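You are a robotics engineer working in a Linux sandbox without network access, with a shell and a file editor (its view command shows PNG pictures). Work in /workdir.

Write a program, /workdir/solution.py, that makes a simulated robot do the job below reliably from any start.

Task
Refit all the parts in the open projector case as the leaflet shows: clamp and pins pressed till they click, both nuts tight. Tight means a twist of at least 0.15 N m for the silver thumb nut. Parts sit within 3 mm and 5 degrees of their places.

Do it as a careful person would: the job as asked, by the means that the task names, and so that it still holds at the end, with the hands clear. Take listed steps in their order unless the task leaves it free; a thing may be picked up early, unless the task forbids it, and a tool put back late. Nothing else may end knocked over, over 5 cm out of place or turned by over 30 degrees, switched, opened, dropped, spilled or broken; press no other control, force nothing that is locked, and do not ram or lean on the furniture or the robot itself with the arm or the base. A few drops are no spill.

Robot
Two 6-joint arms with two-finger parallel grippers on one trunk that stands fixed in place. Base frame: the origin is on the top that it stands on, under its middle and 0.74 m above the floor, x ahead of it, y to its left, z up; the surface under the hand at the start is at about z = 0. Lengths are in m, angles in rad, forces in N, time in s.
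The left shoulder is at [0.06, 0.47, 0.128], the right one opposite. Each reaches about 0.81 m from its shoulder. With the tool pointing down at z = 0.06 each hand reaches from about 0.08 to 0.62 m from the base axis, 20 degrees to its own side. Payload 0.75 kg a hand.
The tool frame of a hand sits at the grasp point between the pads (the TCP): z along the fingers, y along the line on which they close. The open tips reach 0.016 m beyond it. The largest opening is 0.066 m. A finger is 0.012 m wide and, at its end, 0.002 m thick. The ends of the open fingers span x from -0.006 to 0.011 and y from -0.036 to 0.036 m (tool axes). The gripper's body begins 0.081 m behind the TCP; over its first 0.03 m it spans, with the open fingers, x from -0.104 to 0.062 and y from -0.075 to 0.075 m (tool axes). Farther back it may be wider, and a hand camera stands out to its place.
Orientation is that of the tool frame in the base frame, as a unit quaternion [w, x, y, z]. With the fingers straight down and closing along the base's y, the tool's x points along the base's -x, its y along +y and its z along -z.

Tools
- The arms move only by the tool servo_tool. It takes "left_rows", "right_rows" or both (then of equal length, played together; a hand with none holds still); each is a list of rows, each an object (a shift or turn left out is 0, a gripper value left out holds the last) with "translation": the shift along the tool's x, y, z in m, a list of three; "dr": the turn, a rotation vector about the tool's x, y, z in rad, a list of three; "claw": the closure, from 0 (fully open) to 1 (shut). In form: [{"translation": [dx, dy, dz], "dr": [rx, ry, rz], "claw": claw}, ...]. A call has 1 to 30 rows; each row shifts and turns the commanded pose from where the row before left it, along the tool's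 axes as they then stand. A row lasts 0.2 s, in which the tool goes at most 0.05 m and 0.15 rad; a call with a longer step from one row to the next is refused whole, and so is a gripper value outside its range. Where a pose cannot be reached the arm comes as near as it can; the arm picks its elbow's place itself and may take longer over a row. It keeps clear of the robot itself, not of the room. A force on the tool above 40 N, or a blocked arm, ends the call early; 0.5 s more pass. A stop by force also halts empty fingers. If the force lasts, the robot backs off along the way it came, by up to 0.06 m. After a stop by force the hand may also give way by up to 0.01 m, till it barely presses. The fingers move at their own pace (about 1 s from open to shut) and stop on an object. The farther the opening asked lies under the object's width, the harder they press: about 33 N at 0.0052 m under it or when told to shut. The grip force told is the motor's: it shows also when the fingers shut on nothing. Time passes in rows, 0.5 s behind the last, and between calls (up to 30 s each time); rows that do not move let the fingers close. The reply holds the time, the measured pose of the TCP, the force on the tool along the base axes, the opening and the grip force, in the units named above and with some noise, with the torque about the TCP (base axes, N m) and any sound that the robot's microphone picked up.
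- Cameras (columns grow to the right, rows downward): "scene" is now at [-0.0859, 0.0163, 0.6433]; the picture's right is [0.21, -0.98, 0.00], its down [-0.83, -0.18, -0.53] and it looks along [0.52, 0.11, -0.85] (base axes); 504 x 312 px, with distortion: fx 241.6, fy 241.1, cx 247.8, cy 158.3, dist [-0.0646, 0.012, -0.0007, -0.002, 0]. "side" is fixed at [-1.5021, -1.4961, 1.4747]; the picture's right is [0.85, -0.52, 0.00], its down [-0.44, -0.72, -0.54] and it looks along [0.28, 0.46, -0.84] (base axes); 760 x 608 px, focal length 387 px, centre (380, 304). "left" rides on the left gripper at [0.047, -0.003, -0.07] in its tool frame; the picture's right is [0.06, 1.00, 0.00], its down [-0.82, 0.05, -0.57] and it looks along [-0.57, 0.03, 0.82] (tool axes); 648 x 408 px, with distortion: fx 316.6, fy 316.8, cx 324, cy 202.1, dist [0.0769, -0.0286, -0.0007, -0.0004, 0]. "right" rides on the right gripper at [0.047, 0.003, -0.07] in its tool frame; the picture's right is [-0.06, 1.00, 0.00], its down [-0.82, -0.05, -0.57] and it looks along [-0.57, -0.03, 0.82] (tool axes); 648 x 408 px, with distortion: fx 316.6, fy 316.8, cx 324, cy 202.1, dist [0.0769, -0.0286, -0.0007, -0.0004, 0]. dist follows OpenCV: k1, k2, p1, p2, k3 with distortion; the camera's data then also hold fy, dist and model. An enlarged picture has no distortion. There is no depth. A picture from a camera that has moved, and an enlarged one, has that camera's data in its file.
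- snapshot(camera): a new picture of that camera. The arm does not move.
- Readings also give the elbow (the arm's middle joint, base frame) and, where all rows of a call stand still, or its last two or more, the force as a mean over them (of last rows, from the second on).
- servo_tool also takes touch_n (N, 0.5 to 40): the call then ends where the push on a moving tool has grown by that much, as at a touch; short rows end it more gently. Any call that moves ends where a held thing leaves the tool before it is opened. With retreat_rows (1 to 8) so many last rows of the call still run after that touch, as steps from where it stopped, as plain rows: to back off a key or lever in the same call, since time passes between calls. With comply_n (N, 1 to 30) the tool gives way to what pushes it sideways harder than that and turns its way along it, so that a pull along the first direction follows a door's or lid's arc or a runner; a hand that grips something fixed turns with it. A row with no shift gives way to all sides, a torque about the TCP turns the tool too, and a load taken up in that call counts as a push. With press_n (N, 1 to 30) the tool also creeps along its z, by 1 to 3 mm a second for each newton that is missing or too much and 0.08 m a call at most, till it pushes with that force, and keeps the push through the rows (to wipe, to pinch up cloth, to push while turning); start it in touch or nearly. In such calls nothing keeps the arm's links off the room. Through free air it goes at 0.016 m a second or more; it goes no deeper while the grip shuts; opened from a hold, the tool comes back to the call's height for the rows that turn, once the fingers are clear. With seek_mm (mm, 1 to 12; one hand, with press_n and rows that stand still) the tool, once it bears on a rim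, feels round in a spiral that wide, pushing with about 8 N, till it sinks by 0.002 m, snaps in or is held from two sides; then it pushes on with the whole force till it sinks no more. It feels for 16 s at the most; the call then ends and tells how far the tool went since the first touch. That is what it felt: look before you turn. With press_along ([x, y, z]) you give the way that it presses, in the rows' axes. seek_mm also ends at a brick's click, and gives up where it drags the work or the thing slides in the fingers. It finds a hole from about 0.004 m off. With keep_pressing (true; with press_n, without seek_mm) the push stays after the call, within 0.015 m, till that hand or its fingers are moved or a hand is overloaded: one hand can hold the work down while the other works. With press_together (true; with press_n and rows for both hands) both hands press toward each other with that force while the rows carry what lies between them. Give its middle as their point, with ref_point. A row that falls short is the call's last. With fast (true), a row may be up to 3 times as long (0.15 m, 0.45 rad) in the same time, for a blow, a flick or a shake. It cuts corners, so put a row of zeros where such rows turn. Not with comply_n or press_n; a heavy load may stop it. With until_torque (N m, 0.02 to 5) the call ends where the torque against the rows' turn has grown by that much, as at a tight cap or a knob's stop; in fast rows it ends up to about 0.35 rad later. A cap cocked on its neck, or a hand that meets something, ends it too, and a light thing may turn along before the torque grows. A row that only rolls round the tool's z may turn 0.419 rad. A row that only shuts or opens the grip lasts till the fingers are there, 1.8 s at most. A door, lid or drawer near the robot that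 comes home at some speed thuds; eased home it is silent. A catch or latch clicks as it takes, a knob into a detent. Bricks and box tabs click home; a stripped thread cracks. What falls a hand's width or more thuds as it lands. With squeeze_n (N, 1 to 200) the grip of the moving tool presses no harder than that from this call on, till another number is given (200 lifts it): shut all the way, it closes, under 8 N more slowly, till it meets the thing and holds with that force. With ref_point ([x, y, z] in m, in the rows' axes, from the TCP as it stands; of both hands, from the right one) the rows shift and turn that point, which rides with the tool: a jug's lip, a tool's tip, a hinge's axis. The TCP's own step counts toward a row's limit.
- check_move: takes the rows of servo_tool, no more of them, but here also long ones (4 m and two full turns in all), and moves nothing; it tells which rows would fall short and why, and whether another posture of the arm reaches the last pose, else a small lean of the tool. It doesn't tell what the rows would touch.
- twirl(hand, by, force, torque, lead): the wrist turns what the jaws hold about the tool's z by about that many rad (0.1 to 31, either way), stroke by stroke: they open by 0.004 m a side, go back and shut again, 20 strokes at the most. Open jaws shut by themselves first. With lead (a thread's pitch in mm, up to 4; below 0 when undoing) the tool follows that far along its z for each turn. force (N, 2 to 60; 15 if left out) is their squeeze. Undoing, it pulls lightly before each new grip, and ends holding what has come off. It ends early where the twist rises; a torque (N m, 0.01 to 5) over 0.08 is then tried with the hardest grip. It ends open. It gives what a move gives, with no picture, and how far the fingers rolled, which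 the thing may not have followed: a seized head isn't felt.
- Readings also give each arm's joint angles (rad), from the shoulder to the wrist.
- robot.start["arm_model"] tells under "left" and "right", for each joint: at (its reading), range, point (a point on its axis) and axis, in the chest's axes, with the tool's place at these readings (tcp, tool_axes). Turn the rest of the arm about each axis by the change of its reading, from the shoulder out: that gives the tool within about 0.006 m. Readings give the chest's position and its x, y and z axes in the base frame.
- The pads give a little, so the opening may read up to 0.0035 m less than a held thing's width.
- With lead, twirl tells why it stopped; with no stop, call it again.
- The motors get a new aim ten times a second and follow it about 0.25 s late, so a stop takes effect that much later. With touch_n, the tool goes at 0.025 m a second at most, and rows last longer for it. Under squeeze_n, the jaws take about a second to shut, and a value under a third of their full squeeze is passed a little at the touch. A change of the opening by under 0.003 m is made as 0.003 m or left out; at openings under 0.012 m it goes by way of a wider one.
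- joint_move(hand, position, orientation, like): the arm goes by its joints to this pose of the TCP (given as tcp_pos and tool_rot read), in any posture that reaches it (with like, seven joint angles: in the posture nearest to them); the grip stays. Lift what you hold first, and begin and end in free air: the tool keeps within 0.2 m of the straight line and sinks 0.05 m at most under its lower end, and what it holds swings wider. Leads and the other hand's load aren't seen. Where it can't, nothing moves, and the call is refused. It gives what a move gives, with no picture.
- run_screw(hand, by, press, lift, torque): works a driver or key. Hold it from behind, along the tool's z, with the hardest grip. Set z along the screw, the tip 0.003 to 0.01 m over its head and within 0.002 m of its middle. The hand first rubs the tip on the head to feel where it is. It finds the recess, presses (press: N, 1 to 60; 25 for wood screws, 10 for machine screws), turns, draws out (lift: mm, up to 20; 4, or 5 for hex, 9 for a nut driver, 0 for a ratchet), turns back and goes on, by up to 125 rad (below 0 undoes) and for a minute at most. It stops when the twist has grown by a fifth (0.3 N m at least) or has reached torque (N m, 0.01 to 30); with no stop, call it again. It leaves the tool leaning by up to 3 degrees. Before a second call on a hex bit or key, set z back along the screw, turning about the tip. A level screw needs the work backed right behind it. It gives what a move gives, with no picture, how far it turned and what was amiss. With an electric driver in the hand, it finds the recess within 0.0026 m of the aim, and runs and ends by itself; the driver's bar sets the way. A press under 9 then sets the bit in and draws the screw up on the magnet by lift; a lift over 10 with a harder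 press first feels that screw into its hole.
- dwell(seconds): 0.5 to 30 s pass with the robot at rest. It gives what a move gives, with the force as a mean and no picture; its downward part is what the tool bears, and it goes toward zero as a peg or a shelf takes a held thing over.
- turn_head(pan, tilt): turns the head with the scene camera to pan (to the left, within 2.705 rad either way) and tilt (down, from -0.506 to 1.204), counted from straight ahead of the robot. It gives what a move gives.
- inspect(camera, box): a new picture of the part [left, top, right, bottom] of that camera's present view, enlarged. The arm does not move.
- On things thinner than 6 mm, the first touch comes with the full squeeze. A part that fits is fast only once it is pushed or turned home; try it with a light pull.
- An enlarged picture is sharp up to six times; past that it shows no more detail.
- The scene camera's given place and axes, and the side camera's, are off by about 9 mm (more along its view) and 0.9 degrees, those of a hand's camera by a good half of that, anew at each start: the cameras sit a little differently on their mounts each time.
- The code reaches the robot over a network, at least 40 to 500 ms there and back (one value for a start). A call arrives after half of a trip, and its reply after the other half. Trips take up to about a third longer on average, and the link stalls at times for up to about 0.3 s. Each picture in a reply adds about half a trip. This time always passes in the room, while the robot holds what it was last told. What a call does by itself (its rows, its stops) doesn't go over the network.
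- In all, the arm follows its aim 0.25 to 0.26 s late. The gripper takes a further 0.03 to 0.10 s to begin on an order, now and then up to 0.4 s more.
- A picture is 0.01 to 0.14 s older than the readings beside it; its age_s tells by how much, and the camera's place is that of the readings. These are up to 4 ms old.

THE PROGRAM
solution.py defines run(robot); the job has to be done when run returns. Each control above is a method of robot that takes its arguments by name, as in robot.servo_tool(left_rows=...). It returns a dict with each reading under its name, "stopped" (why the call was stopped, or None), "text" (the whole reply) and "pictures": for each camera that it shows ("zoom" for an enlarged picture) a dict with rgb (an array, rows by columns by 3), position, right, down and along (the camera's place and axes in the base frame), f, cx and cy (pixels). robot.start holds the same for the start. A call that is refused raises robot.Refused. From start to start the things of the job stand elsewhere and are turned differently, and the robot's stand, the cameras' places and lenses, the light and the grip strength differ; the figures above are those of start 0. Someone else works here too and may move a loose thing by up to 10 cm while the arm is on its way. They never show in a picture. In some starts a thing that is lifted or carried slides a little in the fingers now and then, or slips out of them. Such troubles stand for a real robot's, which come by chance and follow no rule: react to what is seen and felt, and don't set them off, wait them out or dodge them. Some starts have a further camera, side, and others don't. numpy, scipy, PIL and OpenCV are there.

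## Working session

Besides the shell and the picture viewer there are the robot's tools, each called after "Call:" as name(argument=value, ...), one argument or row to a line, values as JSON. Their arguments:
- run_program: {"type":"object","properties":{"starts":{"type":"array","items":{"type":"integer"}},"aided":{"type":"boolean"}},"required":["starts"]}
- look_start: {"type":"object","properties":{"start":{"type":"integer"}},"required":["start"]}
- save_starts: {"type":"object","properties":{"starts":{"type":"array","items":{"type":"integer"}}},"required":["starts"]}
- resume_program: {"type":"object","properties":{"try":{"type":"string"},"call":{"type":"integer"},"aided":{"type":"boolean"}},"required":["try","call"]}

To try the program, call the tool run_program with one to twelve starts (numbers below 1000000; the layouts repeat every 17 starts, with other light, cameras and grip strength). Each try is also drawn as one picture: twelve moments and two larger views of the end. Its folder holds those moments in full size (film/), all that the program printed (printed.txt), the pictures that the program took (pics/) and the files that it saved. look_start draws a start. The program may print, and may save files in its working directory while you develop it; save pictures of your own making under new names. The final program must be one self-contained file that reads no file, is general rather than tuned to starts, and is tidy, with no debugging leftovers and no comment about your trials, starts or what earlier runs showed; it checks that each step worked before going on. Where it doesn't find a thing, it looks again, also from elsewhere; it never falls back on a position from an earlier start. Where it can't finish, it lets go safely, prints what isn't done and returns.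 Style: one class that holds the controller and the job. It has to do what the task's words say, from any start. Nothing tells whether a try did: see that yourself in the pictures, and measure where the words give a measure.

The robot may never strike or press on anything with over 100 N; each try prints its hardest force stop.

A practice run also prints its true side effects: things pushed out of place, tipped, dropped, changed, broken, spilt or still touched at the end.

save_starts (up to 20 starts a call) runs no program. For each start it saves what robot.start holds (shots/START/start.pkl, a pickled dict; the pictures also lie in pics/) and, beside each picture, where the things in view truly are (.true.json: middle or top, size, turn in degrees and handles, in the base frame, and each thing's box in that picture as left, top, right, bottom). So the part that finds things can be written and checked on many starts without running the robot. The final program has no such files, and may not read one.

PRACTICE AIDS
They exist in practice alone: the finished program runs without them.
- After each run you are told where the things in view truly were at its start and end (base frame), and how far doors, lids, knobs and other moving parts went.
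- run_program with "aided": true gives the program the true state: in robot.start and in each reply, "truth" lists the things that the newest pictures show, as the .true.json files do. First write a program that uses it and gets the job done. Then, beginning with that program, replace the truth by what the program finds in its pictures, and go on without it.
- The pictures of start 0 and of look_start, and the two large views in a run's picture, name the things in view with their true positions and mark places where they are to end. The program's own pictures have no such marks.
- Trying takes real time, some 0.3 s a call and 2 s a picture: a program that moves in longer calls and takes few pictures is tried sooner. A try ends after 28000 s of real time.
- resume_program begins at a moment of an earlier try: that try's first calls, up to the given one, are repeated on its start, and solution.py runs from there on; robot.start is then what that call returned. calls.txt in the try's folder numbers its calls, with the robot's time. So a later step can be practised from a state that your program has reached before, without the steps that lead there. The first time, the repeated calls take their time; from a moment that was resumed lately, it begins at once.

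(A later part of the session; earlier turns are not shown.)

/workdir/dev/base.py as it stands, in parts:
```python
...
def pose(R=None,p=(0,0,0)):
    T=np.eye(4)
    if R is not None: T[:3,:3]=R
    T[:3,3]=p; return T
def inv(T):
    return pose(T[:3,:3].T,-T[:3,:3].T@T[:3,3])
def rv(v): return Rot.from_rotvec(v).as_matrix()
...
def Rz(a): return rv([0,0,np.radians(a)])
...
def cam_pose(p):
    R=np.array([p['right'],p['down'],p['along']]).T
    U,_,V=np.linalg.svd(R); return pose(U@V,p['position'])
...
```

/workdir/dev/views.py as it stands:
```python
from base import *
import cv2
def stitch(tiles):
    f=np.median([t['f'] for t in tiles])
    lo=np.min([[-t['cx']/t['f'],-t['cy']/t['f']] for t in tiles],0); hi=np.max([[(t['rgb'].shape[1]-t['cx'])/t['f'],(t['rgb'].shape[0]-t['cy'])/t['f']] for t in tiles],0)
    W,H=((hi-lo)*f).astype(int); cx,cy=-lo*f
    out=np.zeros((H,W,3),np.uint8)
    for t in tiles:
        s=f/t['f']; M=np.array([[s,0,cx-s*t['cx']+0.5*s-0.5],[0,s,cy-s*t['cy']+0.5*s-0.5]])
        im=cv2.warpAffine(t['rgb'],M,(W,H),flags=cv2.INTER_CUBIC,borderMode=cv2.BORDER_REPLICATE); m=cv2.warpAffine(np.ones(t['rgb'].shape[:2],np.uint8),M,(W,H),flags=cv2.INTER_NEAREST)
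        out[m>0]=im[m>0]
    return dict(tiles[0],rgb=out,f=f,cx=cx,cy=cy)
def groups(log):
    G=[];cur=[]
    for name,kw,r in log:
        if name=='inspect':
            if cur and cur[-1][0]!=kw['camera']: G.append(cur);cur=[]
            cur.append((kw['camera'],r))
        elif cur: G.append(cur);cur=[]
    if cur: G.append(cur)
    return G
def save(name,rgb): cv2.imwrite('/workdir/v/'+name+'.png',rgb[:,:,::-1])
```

View /workdir/v/s0.png

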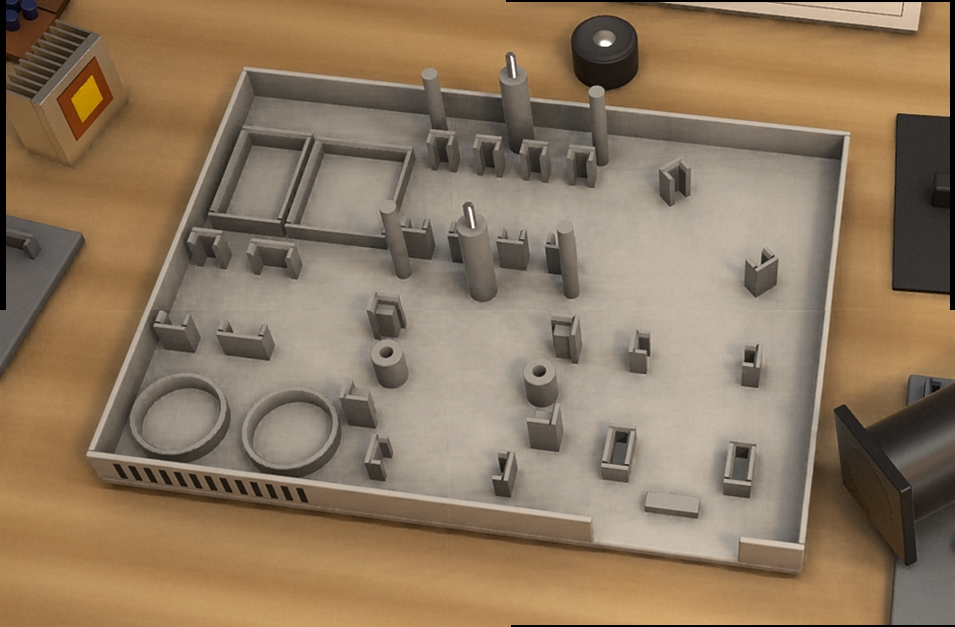

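View /workdir/v/s1.png

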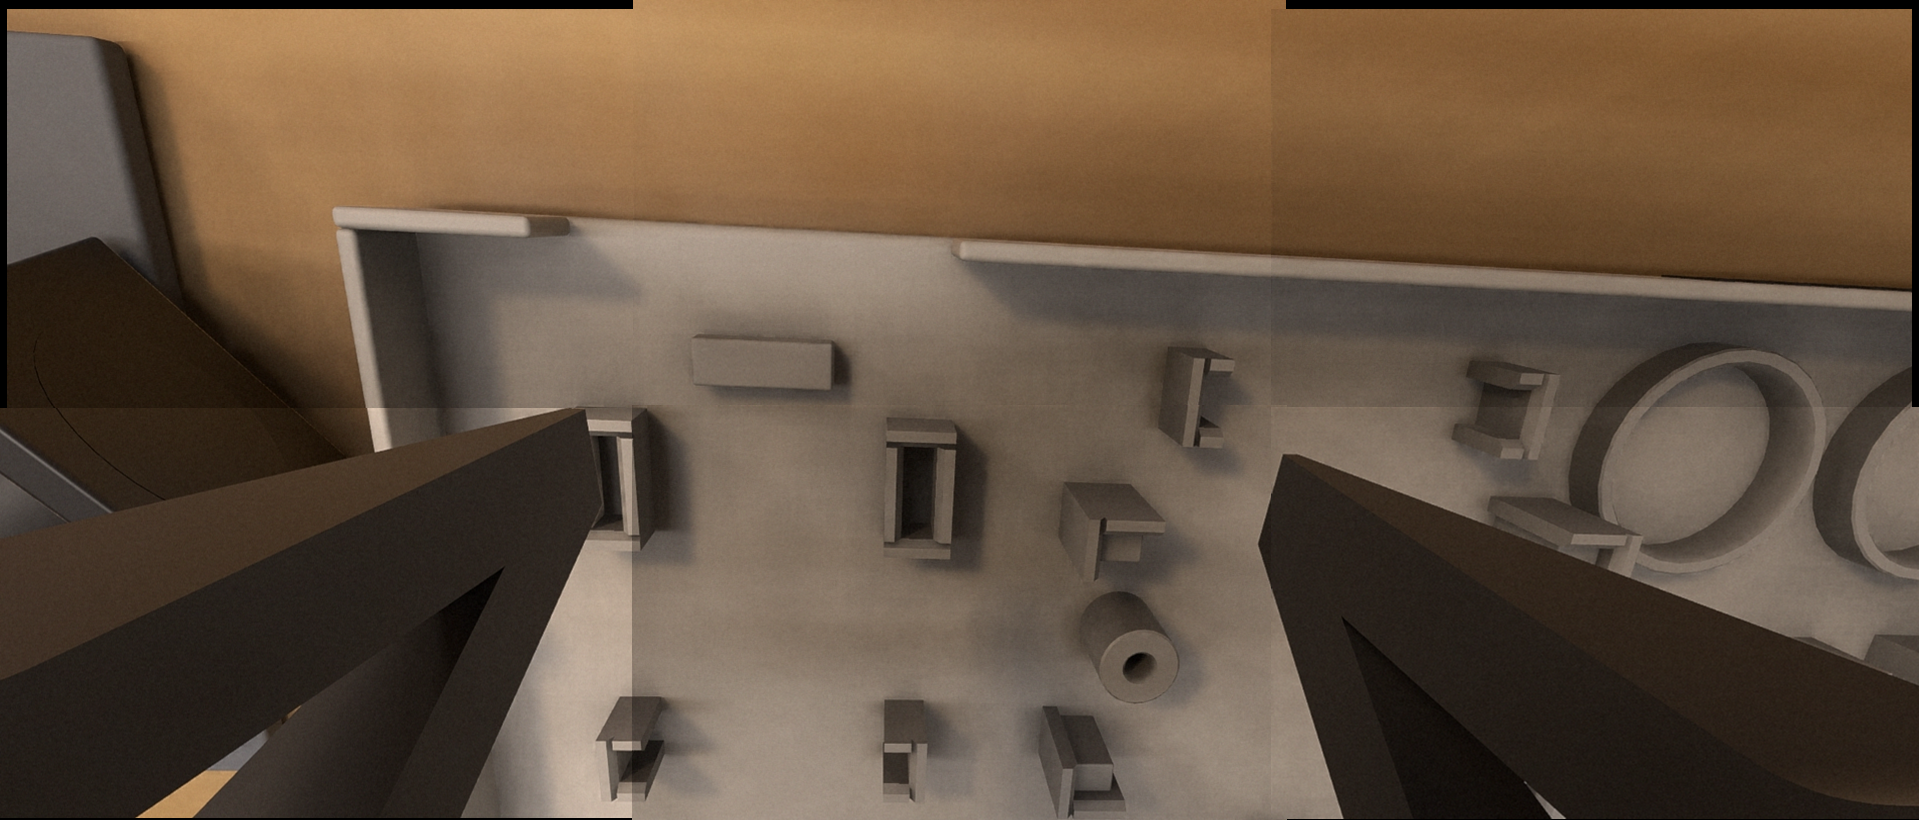

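View /workdir/v/s3.png

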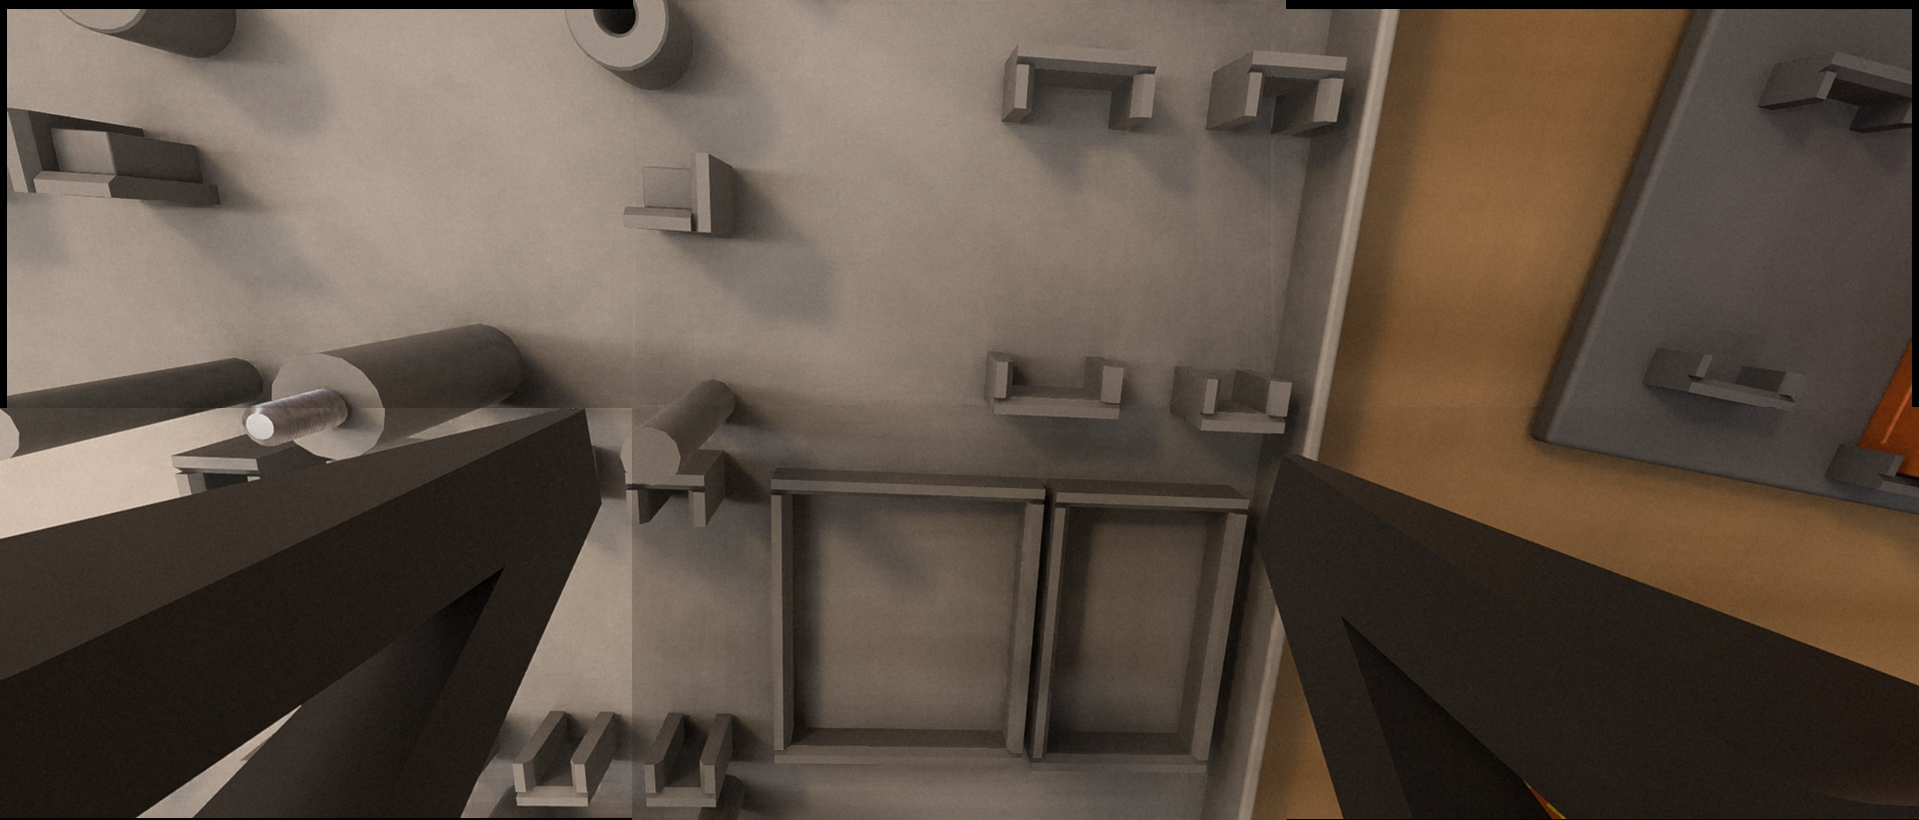

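```bash
cd /workdir/dev; cat > t1.py <<'E'
from views import *
from scipy.optimize import least_squares
log=pickle.load(open('../runs/005_start6/log.pkl','rb'))
G=groups(log); s=stitch([r['pictures']['zoom'] for c,r in G[0]])
C=cam_pose(s); C[:3,3]*=1000; W=pose(Rz(-90),[350,170,0]); C0=inv(W)@C
def proj(C,P):
    q=(np.array(P,float)-C[:3,3])@C[:3,:3]; return q[...,:2]/q[...,2:]*s['f']+[s['cx'],s['cy']]
def res(x):
    C=C0@pose(rv(x[:3]),x[3:6]); h=x[6]
    P=[(-160,118,h),(160,118,h),(160,-118,h),(-160,-118,h),(160,-118,0),(-160,-118,0)]
    return np.r_[(proj(C,P)-[(245.5,67.5),(850,132.5),(804.5,545.5),(86.5,454),(800,573),(104,483)]).ravel(),x[:3]/0.015,x[3:6]/9]
o=least_squares(res,[0,0,0,0,0,0,24]); print(o.x,o.fun)
C=C0@pose(rv(o.x[:3]),o.x[3:6]); pickle.dump(C,open('scenecam.pkl','wb')); print(C)
k=5
xs,ys=np.meshgrid(np.arange(-170,170,1/k),np.arange(160,-125,-1/k))
uv=proj(C,np.dstack([xs,ys,np.full_like(xs,3.)])).astype(np.float32)
im=cv2.remap(s['rgb'],uv[...,0],uv[...,1],cv2.INTER_CUBIC)
ov=im.copy()
for x in range(-160,161,10):
    cv2.line(ov,((x+170)*k,0),((x+170)*k,2000),(0,255,255) if x%50 else (255,0,0),1)
for y in range(-120,161,10):
    cv2.line(ov,(0,(160-y)*k),(2000,(160-y)*k),(0,255,255) if y%50 else (255,0,0),1)
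im=cv2.addWeighted(im,0.8,ov,0.2,0)
save('a',im)
E
python3 t1.py
```

```text
[ 0.0006 -0.0068  0.0029 -4.5071  1.1526 -1.4529 26.636 ] [-0.3481  0.6972 -0.327  -0.6562 -0.312   0.5096  0.0622 -0.5311  0.6144  0.4381  0.2002 -0.4648  0.0372 -0.4545  0.191  -0.5008  0.1281 -0.1614]
[[   0.9893    0.114    -0.0906  154.2963]
 [   0.1454   -0.8042    0.5762 -433.013 ]
 [  -0.0072   -0.5833   -0.8122  648.6087]
 [   0.        0.        0.        1.    ]]
```

View /workdir/v/a.png

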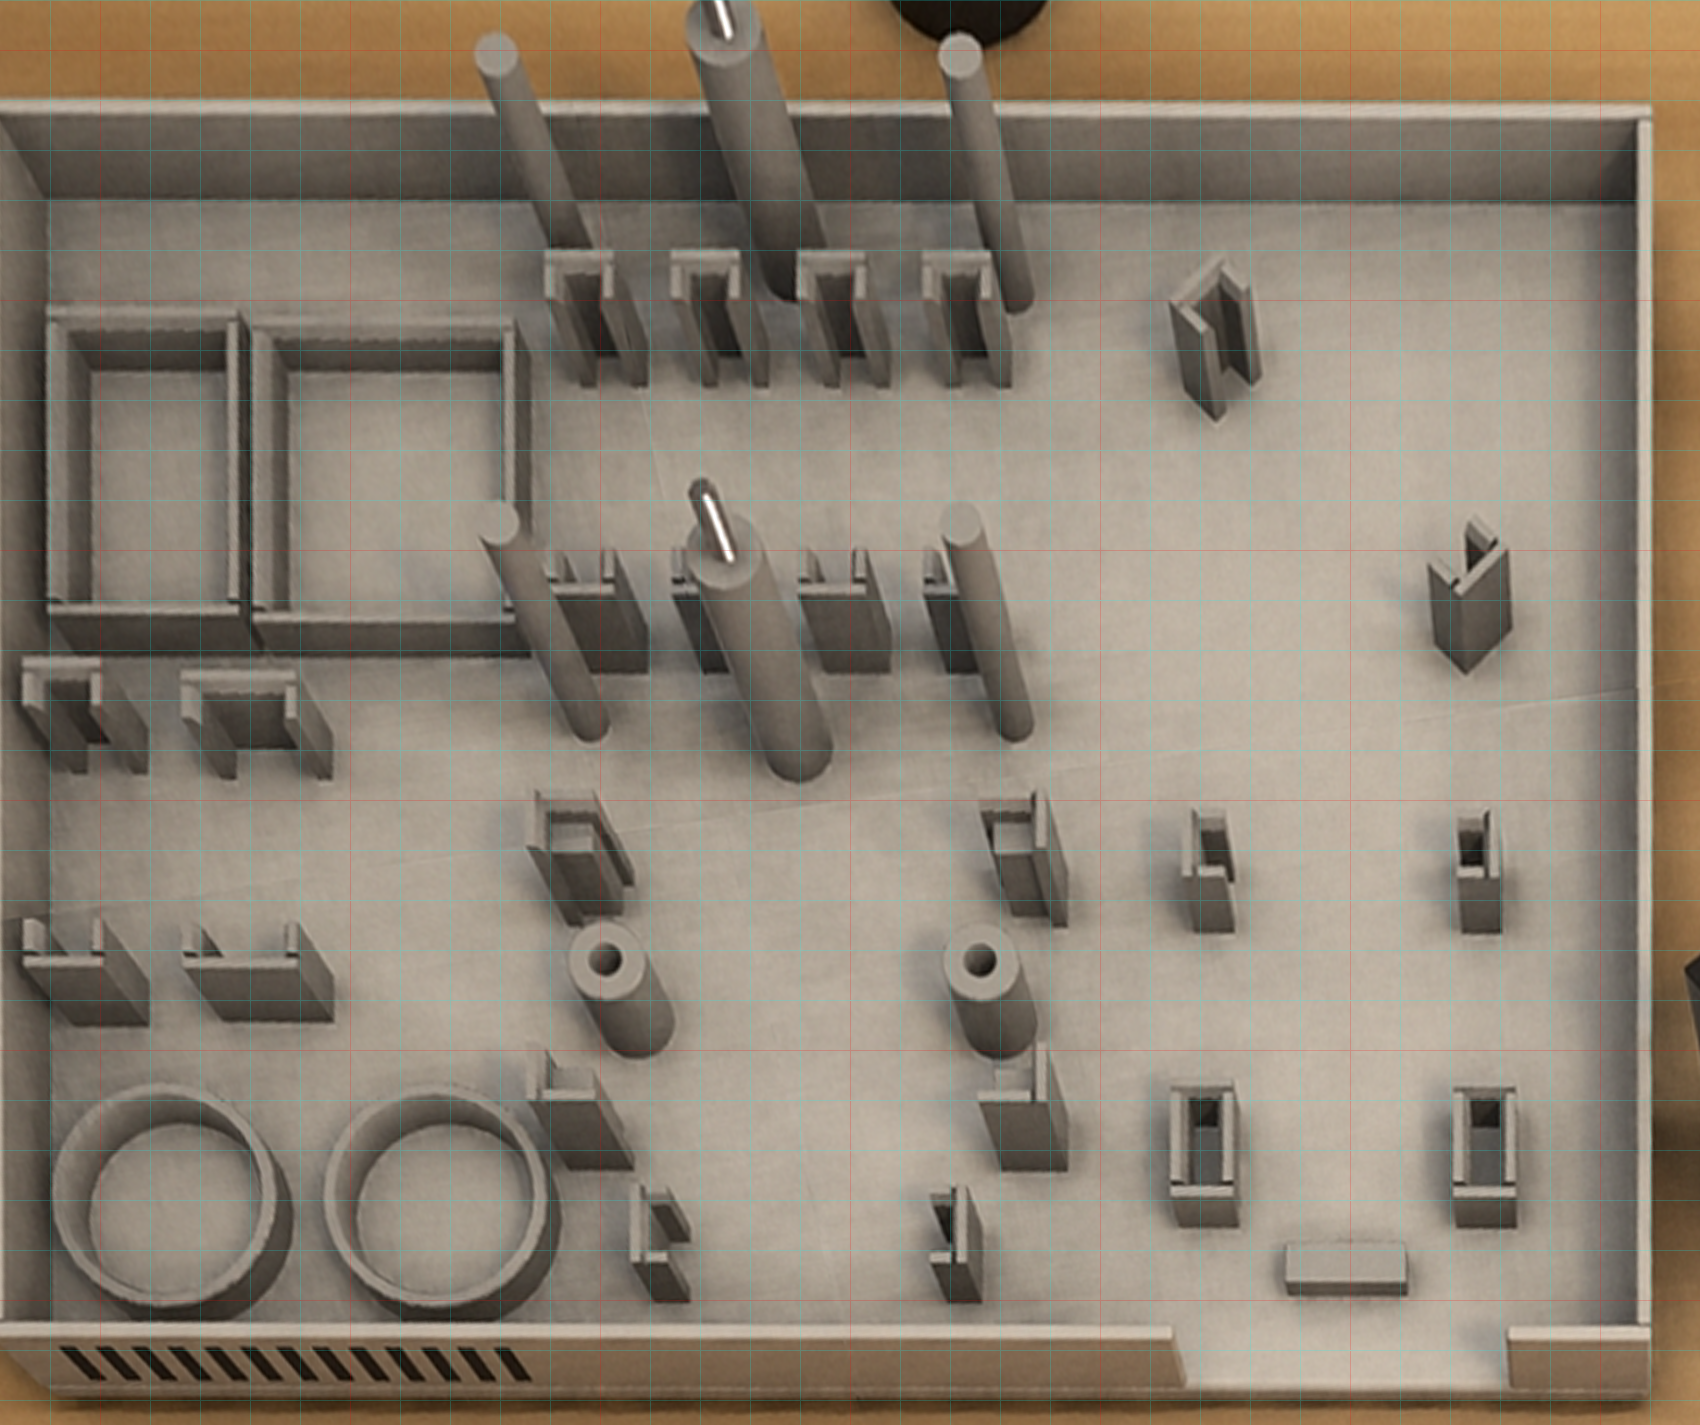

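```bash
cd /workdir/v; python3 -c "
import cv2,numpy as np
def c(i,x,y,w=260,h=220): 
    im=cv2.imread(f's{i}.png')[y:y+h,x:x+w].astype(float); im=np.clip(im*150/np.percentile(im,80),0,255).astype(np.uint8)
    return cv2.resize(im,None,fx=2.2,fy=2.2,interpolation=cv2.INTER_CUBIC)
cv2.imwrite('a.png',np.vstack([np.hstack([c(1,800,380),c(1,1020,460),c(1,1100,290)]),np.hstack([c(3,0,60),c(3,1120,0),c(3,490,600)])]))
"
```

```text
(no output)
```

View /workdir/v/a.png

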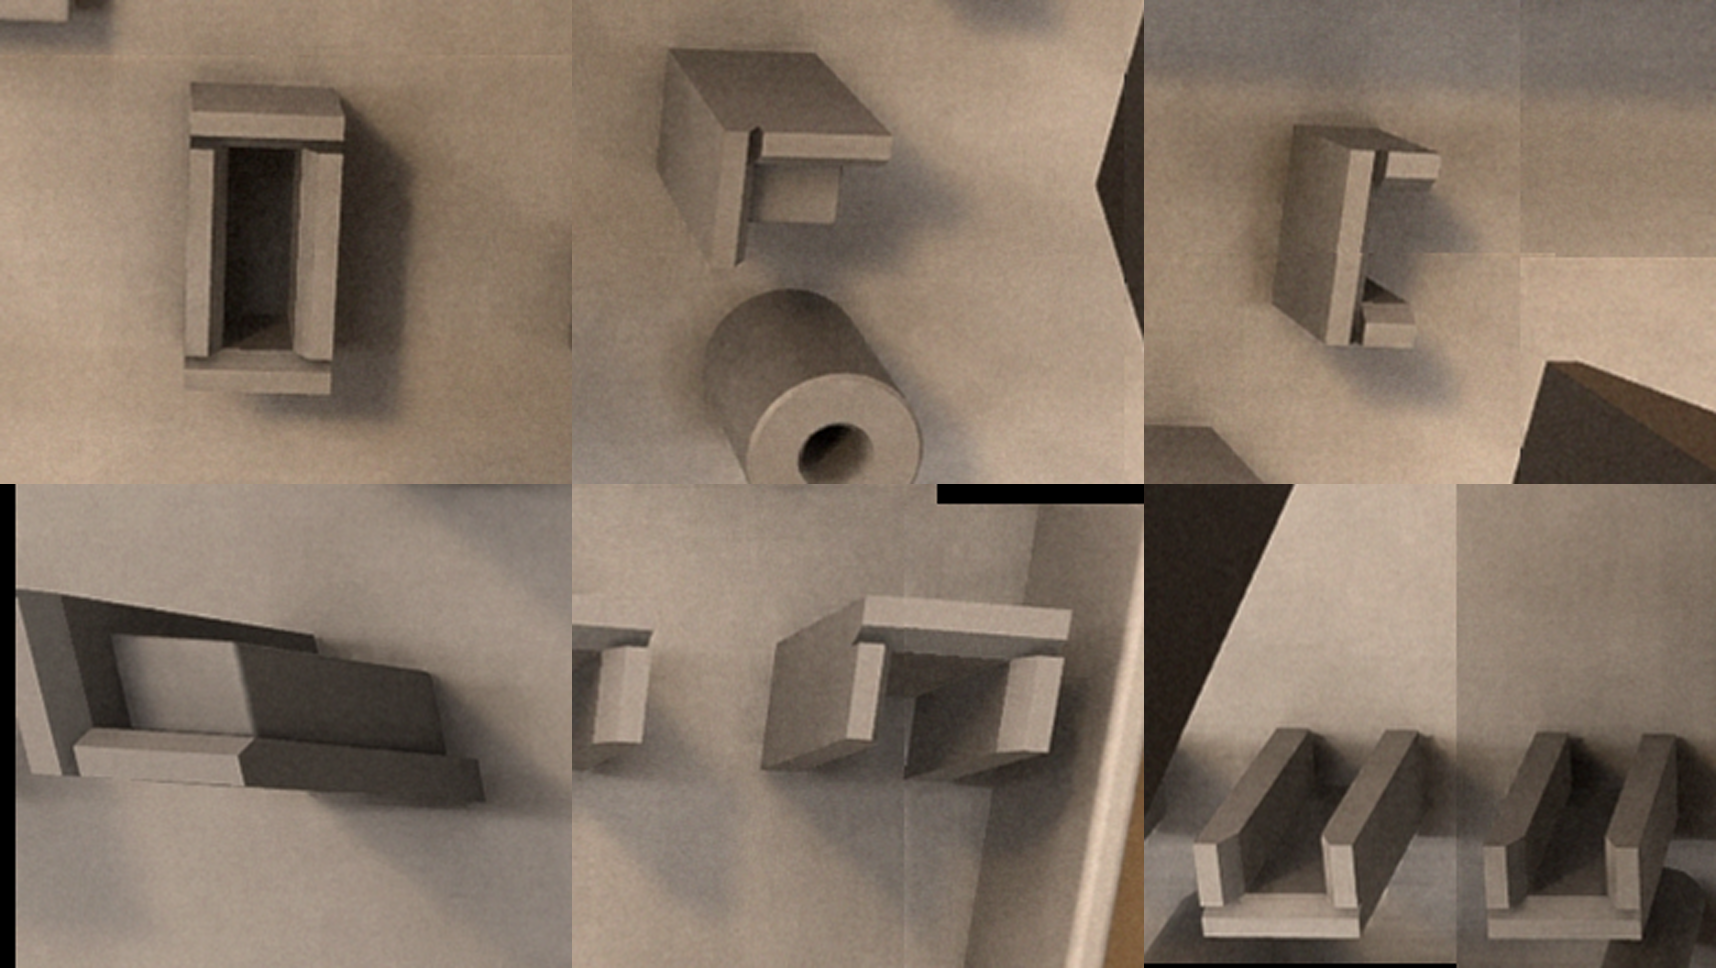

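```bash
cd /workdir/dev; cat > geom.py <<'E'
import itertools
from types import SimpleNamespace as Record

import cv2
import numpy as np
from scipy.spatial import ConvexHull, cKDTree
from scipy.spatial.transform import Rotation


# ---------------------------------------------------------------- rigid motions

def pose(rotation=None, place=(0, 0, 0)):
    T = np.eye(4)
    if rotation is not None:
        T[:3, :3] = rotation
    T[:3, 3] = place
    return T


def shift(x, y, z):
    return pose(None, (x, y, z))


def rotation_of(vector):
    return cv2.Rodrigues(np.array(vector, float))[0]


def vector_of(rotation):
    return Rotation.from_matrix(rotation).as_rotvec()


def turn(axis, degrees):
    return pose(rotation_of(np.eye(3)['xyz'.index(axis)] * np.radians(degrees)))


def inverse(T):
    return pose(T[:3, :3].T, -T[:3, :3].T @ T[:3, 3])


def apply(T, points):
    return np.asarray(points, float) @ T[:3, :3].T + T[:3, 3]


def nudge(step):
    """The motion for a step of six numbers: shift, then rotation vector."""
    return pose(rotation_of(step[3:]), step[:3])


def step_of(T):
    return np.r_[T[:3, 3], vector_of(T[:3, :3])]


def skew(v):
    return np.array([[0, -v[2], v[1]], [v[2], 0, -v[0]], [-v[1], v[0], 0]])


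def adjoint(T):
    """Maps a small step in the frame T to the same step in the frame that T is given in."""
    R = T[:3, :3]
    return np.block([[R, skew(T[:3, 3]) @ R], [np.zeros((3, 3)), R]])


def spread(mm, degrees):
    """Covariance of a pose from the deviations of its shift and turn."""
    return np.diag(np.r_[np.broadcast_to(mm, 3), np.radians(np.broadcast_to(degrees, 3))] ** 2.0)


def unit(v):
    v = np.asarray(v, float)
    return v / (np.linalg.norm(v, axis=-1, keepdims=True) + 1e-12)


def angle(A, B):
    """Degrees between two orientations."""
    return np.degrees(np.arccos(np.clip((np.trace(A[:3, :3].T @ B[:3, :3]) - 1) / 2, -1, 1)))


# ---------------------------------------------------------------- shapes
# A shape is a list of closed pieces, each (corners, faces, colour).

def loft(rings, colour, closed=False):
    """Skins rings that have equally many corners."""
    n, count = len(rings[0]), len(rings)
    faces = [[k * n + i, k * n + (i + 1) % n, (k + 1) % count * n + (i + 1) % n, (k + 1) % count * n + i]
             for k in range(count if closed else count - 1) for i in range(n)]
    if not closed:
        faces += [list(range(n))[::-1], list(range((count - 1) * n, count * n))]
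    return [(np.concatenate(rings).astype(float), faces, colour)]


def prism(outline, axis, low, high, colour):
    """An outline in the two other axes, drawn out along one."""
    return loft([np.insert(np.array(outline, float), 'xyz'.index(axis), v, 1) for v in (low, high)], colour)


def box(x0, x1, y0, y1, z0, z1, colour):
    return prism([(x0, y0), (x1, y0), (x1, y1), (x0, y1)], 'z', z0, z1, colour)


def lathe(profile, colour, centre=(0, 0), axis='z', hollow=False, sides=24):
    """A profile of (radius, height) pairs, turned about an axis."""
    a = np.arange(sides) * 2 * np.pi / sides
    circle = np.c_[np.cos(a), np.sin(a)]
    return loft([np.insert(circle * r + centre, 'xyz'.index(axis), h, 1) for r, h in profile], colour, hollow)


def rod(radius, low, high, colour, centre=(0, 0), axis='z', sides=24):
    return lathe([(radius, low), (radius, high)], colour, centre, axis, False, sides)


def tube(inner, outer, low, high, colour, centre=(0, 0), axis='z', sides=24):
    return lathe([(inner, low), (outer, low), (outer, high), (inner, high)], colour, centre, axis, True, sides)


def moved(shape, T):
    return [(apply(T, corners), faces, colour) for corners, faces, colour in shape]


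def mirrored(shape, axis):
    """The shape and its mirror image."""
    return shape + moved(shape, np.diag(1.0 - 2 * (np.arange(4) == 'xyz'.index(axis))))


def build(shape, spacing=1.0):
    """Makes a model of a shape: its faces, and points along its edges."""
    corners, faces, normals, colours, edges = [], [], [], [], []
    for points, polygons, colour in shape:
        base = sum(map(len, corners))
        areas = np.array([np.cross(points[p], np.roll(points[p], -1, 0)).sum(0) for p in polygons])
        outward = np.sign(sum(a @ points[p[0]] for a, p in zip(areas, polygons)))
        open_edges = {}
        for polygon, area in zip(polygons, areas):
            for i, j in zip(polygon, polygon[1:] + polygon[:1]):
                other = open_edges.setdefault((min(i, j), max(i, j)), len(faces))
                if other != len(faces):
                    edges.append((base + i, base + j, other, len(faces)))
            faces.append(np.array(polygon) + base)
            normals.append(unit(area * outward))
            colours.append(colour)
        corners.append(points)
    corners, normals, edges = np.concatenate(corners), np.array(normals), np.array(edges)
    along = corners[edges[:, 1]] - corners[edges[:, 0]]
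    counts = np.maximum(1, np.round(np.linalg.norm(along, axis=1) / spacing)).astype(int)
    which = np.repeat(np.arange(len(edges)), counts)
    share = (np.arange(len(which)) - np.repeat(np.cumsum(counts) - counts, counts) + 0.5) / counts[which]
    sides = edges[which, 2:]
    return Record(shape=shape, corners=corners, faces=faces, normals=normals, colours=np.array(colours, float),
                  anchors=corners[[f[0] for f in faces]], flat=np.concatenate(faces),
                  starts=np.cumsum([0] + [len(f) for f in faces[:-1]]),
                  points=corners[edges[which, 0]] + along[which] * share[:, None], tangents=unit(along)[which],
                  sides=sides, sharp=(normals[sides[:, 0]] * normals[sides[:, 1]]).sum(1) < 0.93,
                  ends=edges[which, :2], share=share)
E
cat > vision.py <<'E'
from geom import *


# ---------------------------------------------------------------- pictures and models in them

def make_view(rgb, f, cx, cy, T):
    """A picture without distortion, taken from the camera pose T."""
    level = max(np.percentile(rgb[::4, ::4], 90), 40)
    light = np.log(cv2.GaussianBlur(rgb.astype(np.float32), (0, 0), 0.8) + np.float32(0.12 * level))
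    return Record(rgb=rgb, light=light, f=f, centre=np.array([cx, cy]), T=T,
                  size=np.array(rgb.shape[1::-1]), maps={})


def project(view, points):
    """Pixels of points given in the camera's frame."""
    return points[..., :2] / np.maximum(points[..., 2:], 1e-3) * view.f + view.centre


def pixels(view, points):
    return project(view, apply(inverse(view.T), points))


def rays(view, uv):
    uv = (np.asarray(uv, float) - view.centre) / view.f
    return np.concatenate([uv, np.ones_like(uv[..., :1])], -1) @ view.T[:3, :3].T


def on_level(view, uv, z):
    """Where the lines of sight through pixels reach the height z."""
    ray = rays(view, uv)
    return view.T[:3, 3] + ray * (z - view.T[2, 3]) / np.minimum(ray[..., 2:], -1e-3)


def cut_near(polygon, near):
    out = []
    for a, b in zip(polygon, np.roll(polygon, -1, 0)):
        if a[2] >= near:
            out.append(a)
        if (a[2] >= near) != (b[2] >= near):
            out.append(a + (b - a) * (near - a[2]) / (b[2] - a[2]))
    return np.array(out)


def render(view, things, under=None):
    """Draws (model, pose) pairs, over an earlier drawing if given. Face 0 is the background."""
    width, height = view.size
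    if under is None:
        face, nearness = np.zeros((height, width), np.int32), np.zeros((height, width), np.float32)
        normals, colours, owners = [np.array([[0, 0, 1.0]])], [np.full((1, 3), np.nan)], [[-1]]
    else:
        face, nearness = under.face.copy(), under.nearness.copy()
        normals, colours, owners = [under.normals], [under.colours], [np.full(len(under.normals), -1)]
    xs = ((np.arange(width) - view.centre[0]) / view.f).astype(np.float32)
    ys = ((np.arange(height) - view.centre[1]) / view.f).astype(np.float32)[:, None]
    firsts = []
    for index, (model, T) in enumerate(things):
        first = sum(map(len, normals))
        firsts.append(first)
        normals.append(model.normals @ T[:3, :3].T)
        colours.append(model.colours)
        owners.append(np.full(len(model.faces), index))
        M = inverse(view.T) @ T
        corners, facing = apply(M, model.corners), model.normals @ M[:3, :3].T
        offset = (facing * apply(M, model.anchors)).sum(1)
        uv = project(view, corners)
        low, high = (op.reduceat(np.c_[uv, corners[:, 2]][model.flat], model.starts) for op in (np.minimum, np.maximum))
        cut = low[:, 2] < 8
        inside = (high[:, :2] >= 0).all(1) & (low[:, :2] < view.size).all(1)
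        planes = (facing / np.minimum(offset, -1e-6)[:, None]).astype(np.float32)
        for k in np.flatnonzero((offset < -1e-3) & (high[:, 2] > 8) & (inside | cut)):
            outline = project(view, cut_near(corners[model.faces[k]], 8)) if cut[k] else uv[model.faces[k]]
            lo, hi = (outline.min(0), outline.max(0)) if cut[k] else (low[k], high[k])
            x0, y0 = max(int(lo[0]), 0), max(int(lo[1]), 0)
            x1, y1 = min(int(hi[0]) + 2, width), min(int(hi[1]) + 2, height)
            if x1 <= x0 or y1 <= y0:
                continue
            mask = np.zeros((y1 - y0, x1 - x0), np.uint8)
            cv2.fillPoly(mask, [((outline - (x0, y0)) * 16).astype(np.int32)], 1, shift=4)
            a, b, c = planes[k]
            depth = np.minimum(a * xs[x0:x1] + (b * ys[y0:y1] + c), np.float32(1 / max(low[k, 2], 8)))
            win = (mask > 0) & (depth > nearness[y0:y1, x0:x1])
            nearness[y0:y1, x0:x1][win] = depth[win]
            face[y0:y1, x0:x1][win] = first + k
    normals, colours = np.concatenate(normals), np.concatenate(colours)
    return Record(face=face, nearness=nearness, normals=normals, colours=colours, firsts=firsts,
                  owner=np.concatenate(owners), tone=np.log(colours * (0.7 + 0.3 * normals[:, 2:]) + 25))


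def outline(view, model, T, under=None, gap=4.0, drawn=None):
    """The points of a model's edges that should show in a view, about `gap` pixels apart."""
    drawn = drawn or render(view, [(model, T)], under)
    M = inverse(view.T) @ T
    front = (model.normals * (apply(inverse(M), np.zeros(3)) - model.anchors)).sum(1) > 0
    a, b = front[model.sides].T
    index = np.flatnonzero(np.where(model.sharp, a | b, a != b))
    points = apply(M, model.points[index])
    uv = project(view, points)
    keep = (points[:, 2] > 10) & (uv > 4).all(1) & (uv < view.size - 5).all(1)
    index, points, uv = index[keep], points[keep], uv[keep]
    along = (project(view, points + 0.01 * model.tangents[index] @ M[:3, :3].T) - uv) * 100
    across = unit(along)[:, ::-1] * (1, -1)
    faces, depths = [], []
    for side in (-1.6, 1.6):
        u, v = np.round(uv + side * across).astype(int).T
        faces.append(drawn.face[v, u])
        depths.append(1 / np.maximum(drawn.nearness[v, u], 1e-5) - points[:, 2])
    slack = 0.6 + 5 * points[:, 2] / view.f
    own = [(face[:, None] == model.sides[index] + drawn.firsts[0]).any(1) for face in faces]
    close = [(np.abs(depth) < slack) & (drawn.owner[face] == 0) for face, depth in zip(faces, depths)]
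    seen = (own[0] | own[1] | ((close[0] | close[1]) & ~model.sharp[index]))
    seen &= (own[0] | (depths[0] > -slack)) & (own[1] | (depths[1] > -slack))
    contrast = drawn.tone[faces[1]] - drawn.tone[faces[0]]
    differs = ((drawn.normals[faces[0]] * drawn.normals[faces[1]]).sum(1) < 0.95) \
        | ~(np.abs(contrast).max(1) < 0.1) | (np.abs(depths[0] - depths[1]) > 2 * slack)
    keep = np.flatnonzero(seen & differs & (np.linalg.norm(along, axis=1) > 0.2 * view.f / points[:, 2]))
    cell = np.c_[uv[keep] // gap, np.round(across[keep] * np.sign(across[keep] @ (1, 0.3))[:, None] * 1.5)]
    keep = keep[np.unique(cell @ (1e7, 1e3, 10, 1), return_index=True)[1]]
    return Record(index=index[keep], points=model.points[index[keep]], uv=uv[keep], across=across[keep],
                  contrast=np.nan_to_num(contrast[keep]), drawn=drawn)


def slopes(view, T, points, across):
    """How many pixels edge points move across their edges for a small step of the model."""
    M = inverse(view.T) @ T
    p = apply(M, points)
    pull = np.c_[across, -(across * p[:, :2]).sum(1) / p[:, 2]] * (view.f / p[:, 2:]) @ M[:3, :3]
    return np.c_[pull, np.cross(points, pull)]


def edges_near(view, line, reach, most=5):
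    """The strongest steps of brightness across each edge point: their offsets and strengths (0 to 1)."""
    offsets = np.arange(-reach - 2, reach + 3, dtype=np.float32)
    centre = line.uv[:, None] + offsets[:, None] * line.across[:, None]
    along = (line.across[:, ::-1] * (1, -1))[:, None]
    profile = sum(cv2.remap(view.light, (centre + t * along).astype(np.float32), None, cv2.INTER_LINEAR,
                            borderMode=cv2.BORDER_REPLICATE) for t in (-1.5, 0, 1.5)) / 3
    slope = (profile[:, 2:] - profile[:, :-2]) / 2
    size = np.sqrt((slope ** 2).mean(2))
    left, mid, right = size[:, :-2], size[:, 1:-1], size[:, 2:]
    place = offsets[2:-2] + 0.5 * (right - left) / np.maximum(2 * mid - left - right, 1e-6)
    agree = (unit(slope[:, 1:-1]) * unit(line.contrast)[:, None]).sum(2)
    sure = np.clip(np.linalg.norm(line.contrast, axis=1) / 0.4, 0, 1)[:, None]
    strength = mid ** 2 / (mid ** 2 + 0.022 ** 2) * (1 - 0.42 * sure * (1 - agree)) * ((mid >= left) & (mid > right))
    best = np.argsort(-strength * (1 - 0.3 * np.abs(offsets[2:-2]) / reach), 1)[:, :most]
    strength = np.take_along_axis(strength, best, 1)
    return np.take_along_axis(place, best, 1) * (strength > 0), strength


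def settle_edges(J, places, strengths, prior, drift, widths):
    """The step that lays edge points on the steps found near them, by annealed soft matching."""
    step, information = np.zeros(J.shape[1]), prior
    for width in widths:
        error = places - (J @ step)[:, None]
        match = strengths * np.exp(-0.5 * (error / width) ** 2)
        match /= match.sum(1, keepdims=True) + 0.25
        weight, pull = match.sum(1) / (width * 2) ** 2, (match * error).sum(1) / (width * 2) ** 2
        information = J.T @ (J * weight[:, None]) + prior
        step += np.linalg.solve(information, J.T @ pull - prior @ (drift + step))
    return step, information


def fit(views, model, T, covariance, reaches=(8, 4), unders=None, expected=None, gap=4.0):
    """Refines a model's pose on the edges in views. The pose is expected at `expected` (else T),
    with the given covariance in the model's frame."""
    expected = T if expected is None else expected
    prior = np.linalg.inv(covariance)
    for reach in reaches:
        rows = []
        for view, under in zip(views, unders or [None] * len(views)):
            line = outline(view, model, T, under, gap)
            if len(line.uv):
                rows.append((slopes(view, T, line.points, line.across), *edges_near(view, line, reach)))
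        if not rows:
            return Record(T=T, covariance=covariance, score=0.0, count=0)
        J, places, strengths = map(np.concatenate, zip(*rows))
        step, information = settle_edges(J, places, strengths, prior, step_of(inverse(expected) @ T),
                                         np.geomspace(reach / 2.2, 0.7, 14))
        T = T @ nudge(step)
    hit = (strengths * np.exp(-0.5 * ((places - (J @ step)[:, None]) / 0.9) ** 2)).max(1)
    return Record(T=T, covariance=np.linalg.inv(information), score=hit.mean(), count=len(hit))


def edge_maps(view, scale):
    """For 16 directions, how clearly the picture brightens that way at each of its `scale` times larger pixels."""
    if scale not in view.maps:
        gx, gy = (cv2.Sobel(view.light, cv2.CV_32F, *d, scale=1 / 8) for d in ((1, 0), (0, 1)))
        best = (gx ** 2 + gy ** 2).argmax(2)[..., None]
        gx, gy = (np.take_along_axis(g, best, 2)[..., 0] for g in (gx, gy))
        size = gx ** 2 + gy ** 2
        size, direction = size / (size + 0.03 ** 2), np.arctan2(gy, gx)
        maps = []
        for k in range(16):
            answer = size * np.maximum(np.cos(direction - np.float32(k * np.pi / 8)), 0) ** 8
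            answer = cv2.dilate(answer, np.ones((scale | 1, scale | 1)))[::scale, ::scale]
            maps.append(cv2.GaussianBlur(answer, (0, 0), 0.8))
        view.maps[scale] = np.array(maps)
    return view.maps[scale]


def slide(view, uv, across, contrast, reach, scale):
    """Scores of edge points for each shift up to `reach` pixels, in steps of `scale`."""
    maps, r = edge_maps(view, scale), int(reach / scale)
    sign = contrast.mean(1)
    bins = np.round(np.arctan2(across[:, 1], across[:, 0]) * 8 / np.pi + 8 * (sign < 0)).astype(int) % 16
    other = 1 - 0.8 * np.clip(np.abs(sign) / 0.25, 0, 1)
    total = np.zeros((2 * r + 1, 2 * r + 1), np.float32)
    for (u, v), k, weight in zip(np.round(uv / scale).astype(int), bins, other.astype(np.float32)):
        x0, x1, y0, y1 = max(u - r, 0), min(u + r + 1, maps.shape[2]), max(v - r, 0), min(v + r + 1, maps.shape[1])
        if x1 > x0 and y1 > y0:
            total[y0 - v + r:y1 - v + r, x0 - u + r:x1 - u + r] += \
                np.maximum(maps[k, y0:y1, x0:x1], weight * maps[k ^ 8, y0:y1, x0:x1])
    return total / max(len(uv), 1)
E
cat > casemodel.py <<'E'
from geom import *
G=(185,183,178)
P0=dict(floor=3,wall=3,rim=26,W=160,D=118,gap0=66,gap1=132,t=3,cx=1,cz=2,
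 s0=-46.5,pitch=24,sy=56,sw=3.5,sl=29.5,sarm=5.5,sh=25,
 mx=98,my=56,mw=3.5,ml=36.5,marm=5.5,mh=25,ma=45,
 lx=-138,ly=57,lw=15.5,ll=26.5,lh=14,fx=-89,fw=22.5,fl=26.5,fh=14,
 ax=-147.5,ay=-15.5,aw=4.5,al=26.5,aarm=5.5,ah=25,nx=-114.5,ny=-15.5,nw=8,nl=25.5,narm=5.5,nh=25,
 r1x=-132,r2x=-78,ry=-83,ri=18.5,ro=21,rh=12,
 px=-2.5,py=-94.5,pw=3.5,pl=29.5,parm=4,ph=21,
 bx=-5,by=-44,bw=46.5,bl=26.5,barm=10,bh=29,bs=7.5,bsh=22,bossx=36,bossr=7.5,bossh=22,bossi=3,
 gx=100.5,gy=-20.5,gw=3.5,gl=27.5,garm=5,gh=22,
 kx=100.5,ky=-73,kd=28,kw=3.5,kl=8.5,kh=14,
 qx=100,qy=-95,qw=12,ql=4,qh=7,
 ox=-9.5,oy=57,odx=42.5,ody=42,orad=4,oh=58,ux=-10,uy=57,ud=47,ur=7,uh=58,ustud=2.5,utop=76)
def case_shape(**kw):
    p=Record(**{**P0,**kw}); z=p.floor-0.01
    def wall(d,a,b,h,axis):
        return prism([(d,z),(d+p.t,z),(d+p.t,h),(d+p.cx,h),(d,h-p.cz)],axis,a,b,G)
    def slot(x,y,w,l,arm,h,a=0):
        s=wall(l,-w-p.t,w+p.t,h,'x')+mirrored(wall(w,l-arm,l,h,'y'),'x')
        return moved(mirrored(s,'y'),shift(x,y,0)@turn('z',a))
    def frame(x,y,w,l,h):
        return moved(mirrored(wall(l,-w-p.t,w+p.t,h,'x'),'y')+mirrored(wall(w,-l,l,h,'y'),'x'),shift(x,y,0))
    W,D,t=p.W,p.D,p.wall
    s=box(-W,W,-D,D,0,p.floor,G)+mirrored(box(W-t,W,-D+t,D-t,z,p.rim,G),'x')+box(-W,W,D-t,D,z,p.rim,G)
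    s+=box(-W,p.gap0,-D,-D+t,z,p.rim,G)+box(p.gap1,W,-D,-D+t,z,p.rim,G)
    for i in range(4): s+=slot(p.s0+i*p.pitch,p.sy,p.sw,p.sl,p.sarm,p.sh)
    s+=slot(p.mx,p.my,p.mw,p.ml,p.marm,p.mh,p.ma)+frame(p.lx,p.ly,p.lw,p.ll,p.lh)+frame(p.fx,p.ly,p.fw,p.fl,p.fh)
    s+=slot(p.ax,p.ay,p.aw,p.al,p.aarm,p.ah)+slot(p.nx,p.ny,p.nw,p.nl,p.narm,p.nh)
    for x in (p.r1x,p.r2x): s+=tube(p.ri,p.ro,z,p.rh,G,(x,p.ry))
    s+=slot(p.px,p.py,p.pw,p.pl,p.parm,p.ph,90)+slot(p.gx,p.gy,p.gw,p.gl,p.garm,p.gh,90)
    c=wall(p.bw,p.bl-p.barm,p.bl+p.t,p.bh,'y')+wall(p.bl,p.bw-p.barm,p.bw,p.bh,'x')+box(p.bw-p.bs,p.bw,p.bl-p.bs,p.bl,z,p.bsh,G)
    s+=moved(mirrored(mirrored(c,'y')+tube(p.bossi,p.bossr,z,p.bossh,G,(p.bossx,0)),'x'),shift(p.bx,p.by,0))
    for k in (-1,1): s+=frame(p.kx+k*p.kd,p.ky,p.kw,p.kl,p.kh)
    s+=box(p.qx-p.qw,p.qx+p.qw,p.qy-p.ql,p.qy+p.ql,z,p.qh,G)
    s+=moved(mirrored(mirrored(rod(p.orad,z,p.oh,G,(p.odx,p.ody),sides=16),'x'),'y'),shift(p.ox,p.oy,0))
    s+=moved(mirrored(rod(p.ur,z,p.uh,G,(0,p.ud))+rod(p.ustud,p.uh-.01,p.utop,(np.nan,)*3,(0,p.ud),sides=16),'y'),shift(p.ux,p.uy,0))
    return s
E
cat >> views.py <<'E'
import vision as V
def toview(p,W=np.eye(4)):
    C=cam_pose(p); C[:3,3]*=1000
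    return V.make_view(p['rgb'],p['f'],p['cx']-0.5,p['cy']-0.5,inv(W)@C)
def overlay(view,things,under=None,k=1,rgb=None,col=(0,255,0),gap=3):
    im=cv2.resize(view.rgb,None,fx=k,fy=k,interpolation=cv2.INTER_CUBIC) if rgb is None else rgb
    for m,T in things:
        l=V.outline(view,m,T,under,gap=gap)
        for u in l.uv:
            x,y=np.round((u+.5)*k-.5).astype(int); im[y:y+1+(k>2),x:x+1+(k>2)]=col
    return im
E
cat > t2.py <<'E'
from views import *
from casemodel import *
log=pickle.load(open('../runs/005_start6/log.pkl','rb'))
Gs=groups(log); s=stitch([r['pictures']['zoom'] for c,r in Gs[0]])
v=toview(s); v.T=pickle.load(open('scenecam.pkl','rb'))
t=time.time(); m=build(case_shape()); print(time.time()-t,len(m.faces),len(m.points))
t=time.time(); r=V.fit([v],m,np.eye(4),spread(3,1)); print(time.time()-t,r.score,r.count,step_of(r.T))
save('a',overlay(v,[(m,r.T)],k=2,gap=2))
E
python3 t2.py
```

```text
0.050782203674316406 1156 31608
0.10643768310546875 0.45206935793777064 5130 [ 0.4824 -1.495   2.079   0.0121  0.0006 -0.0033]
```

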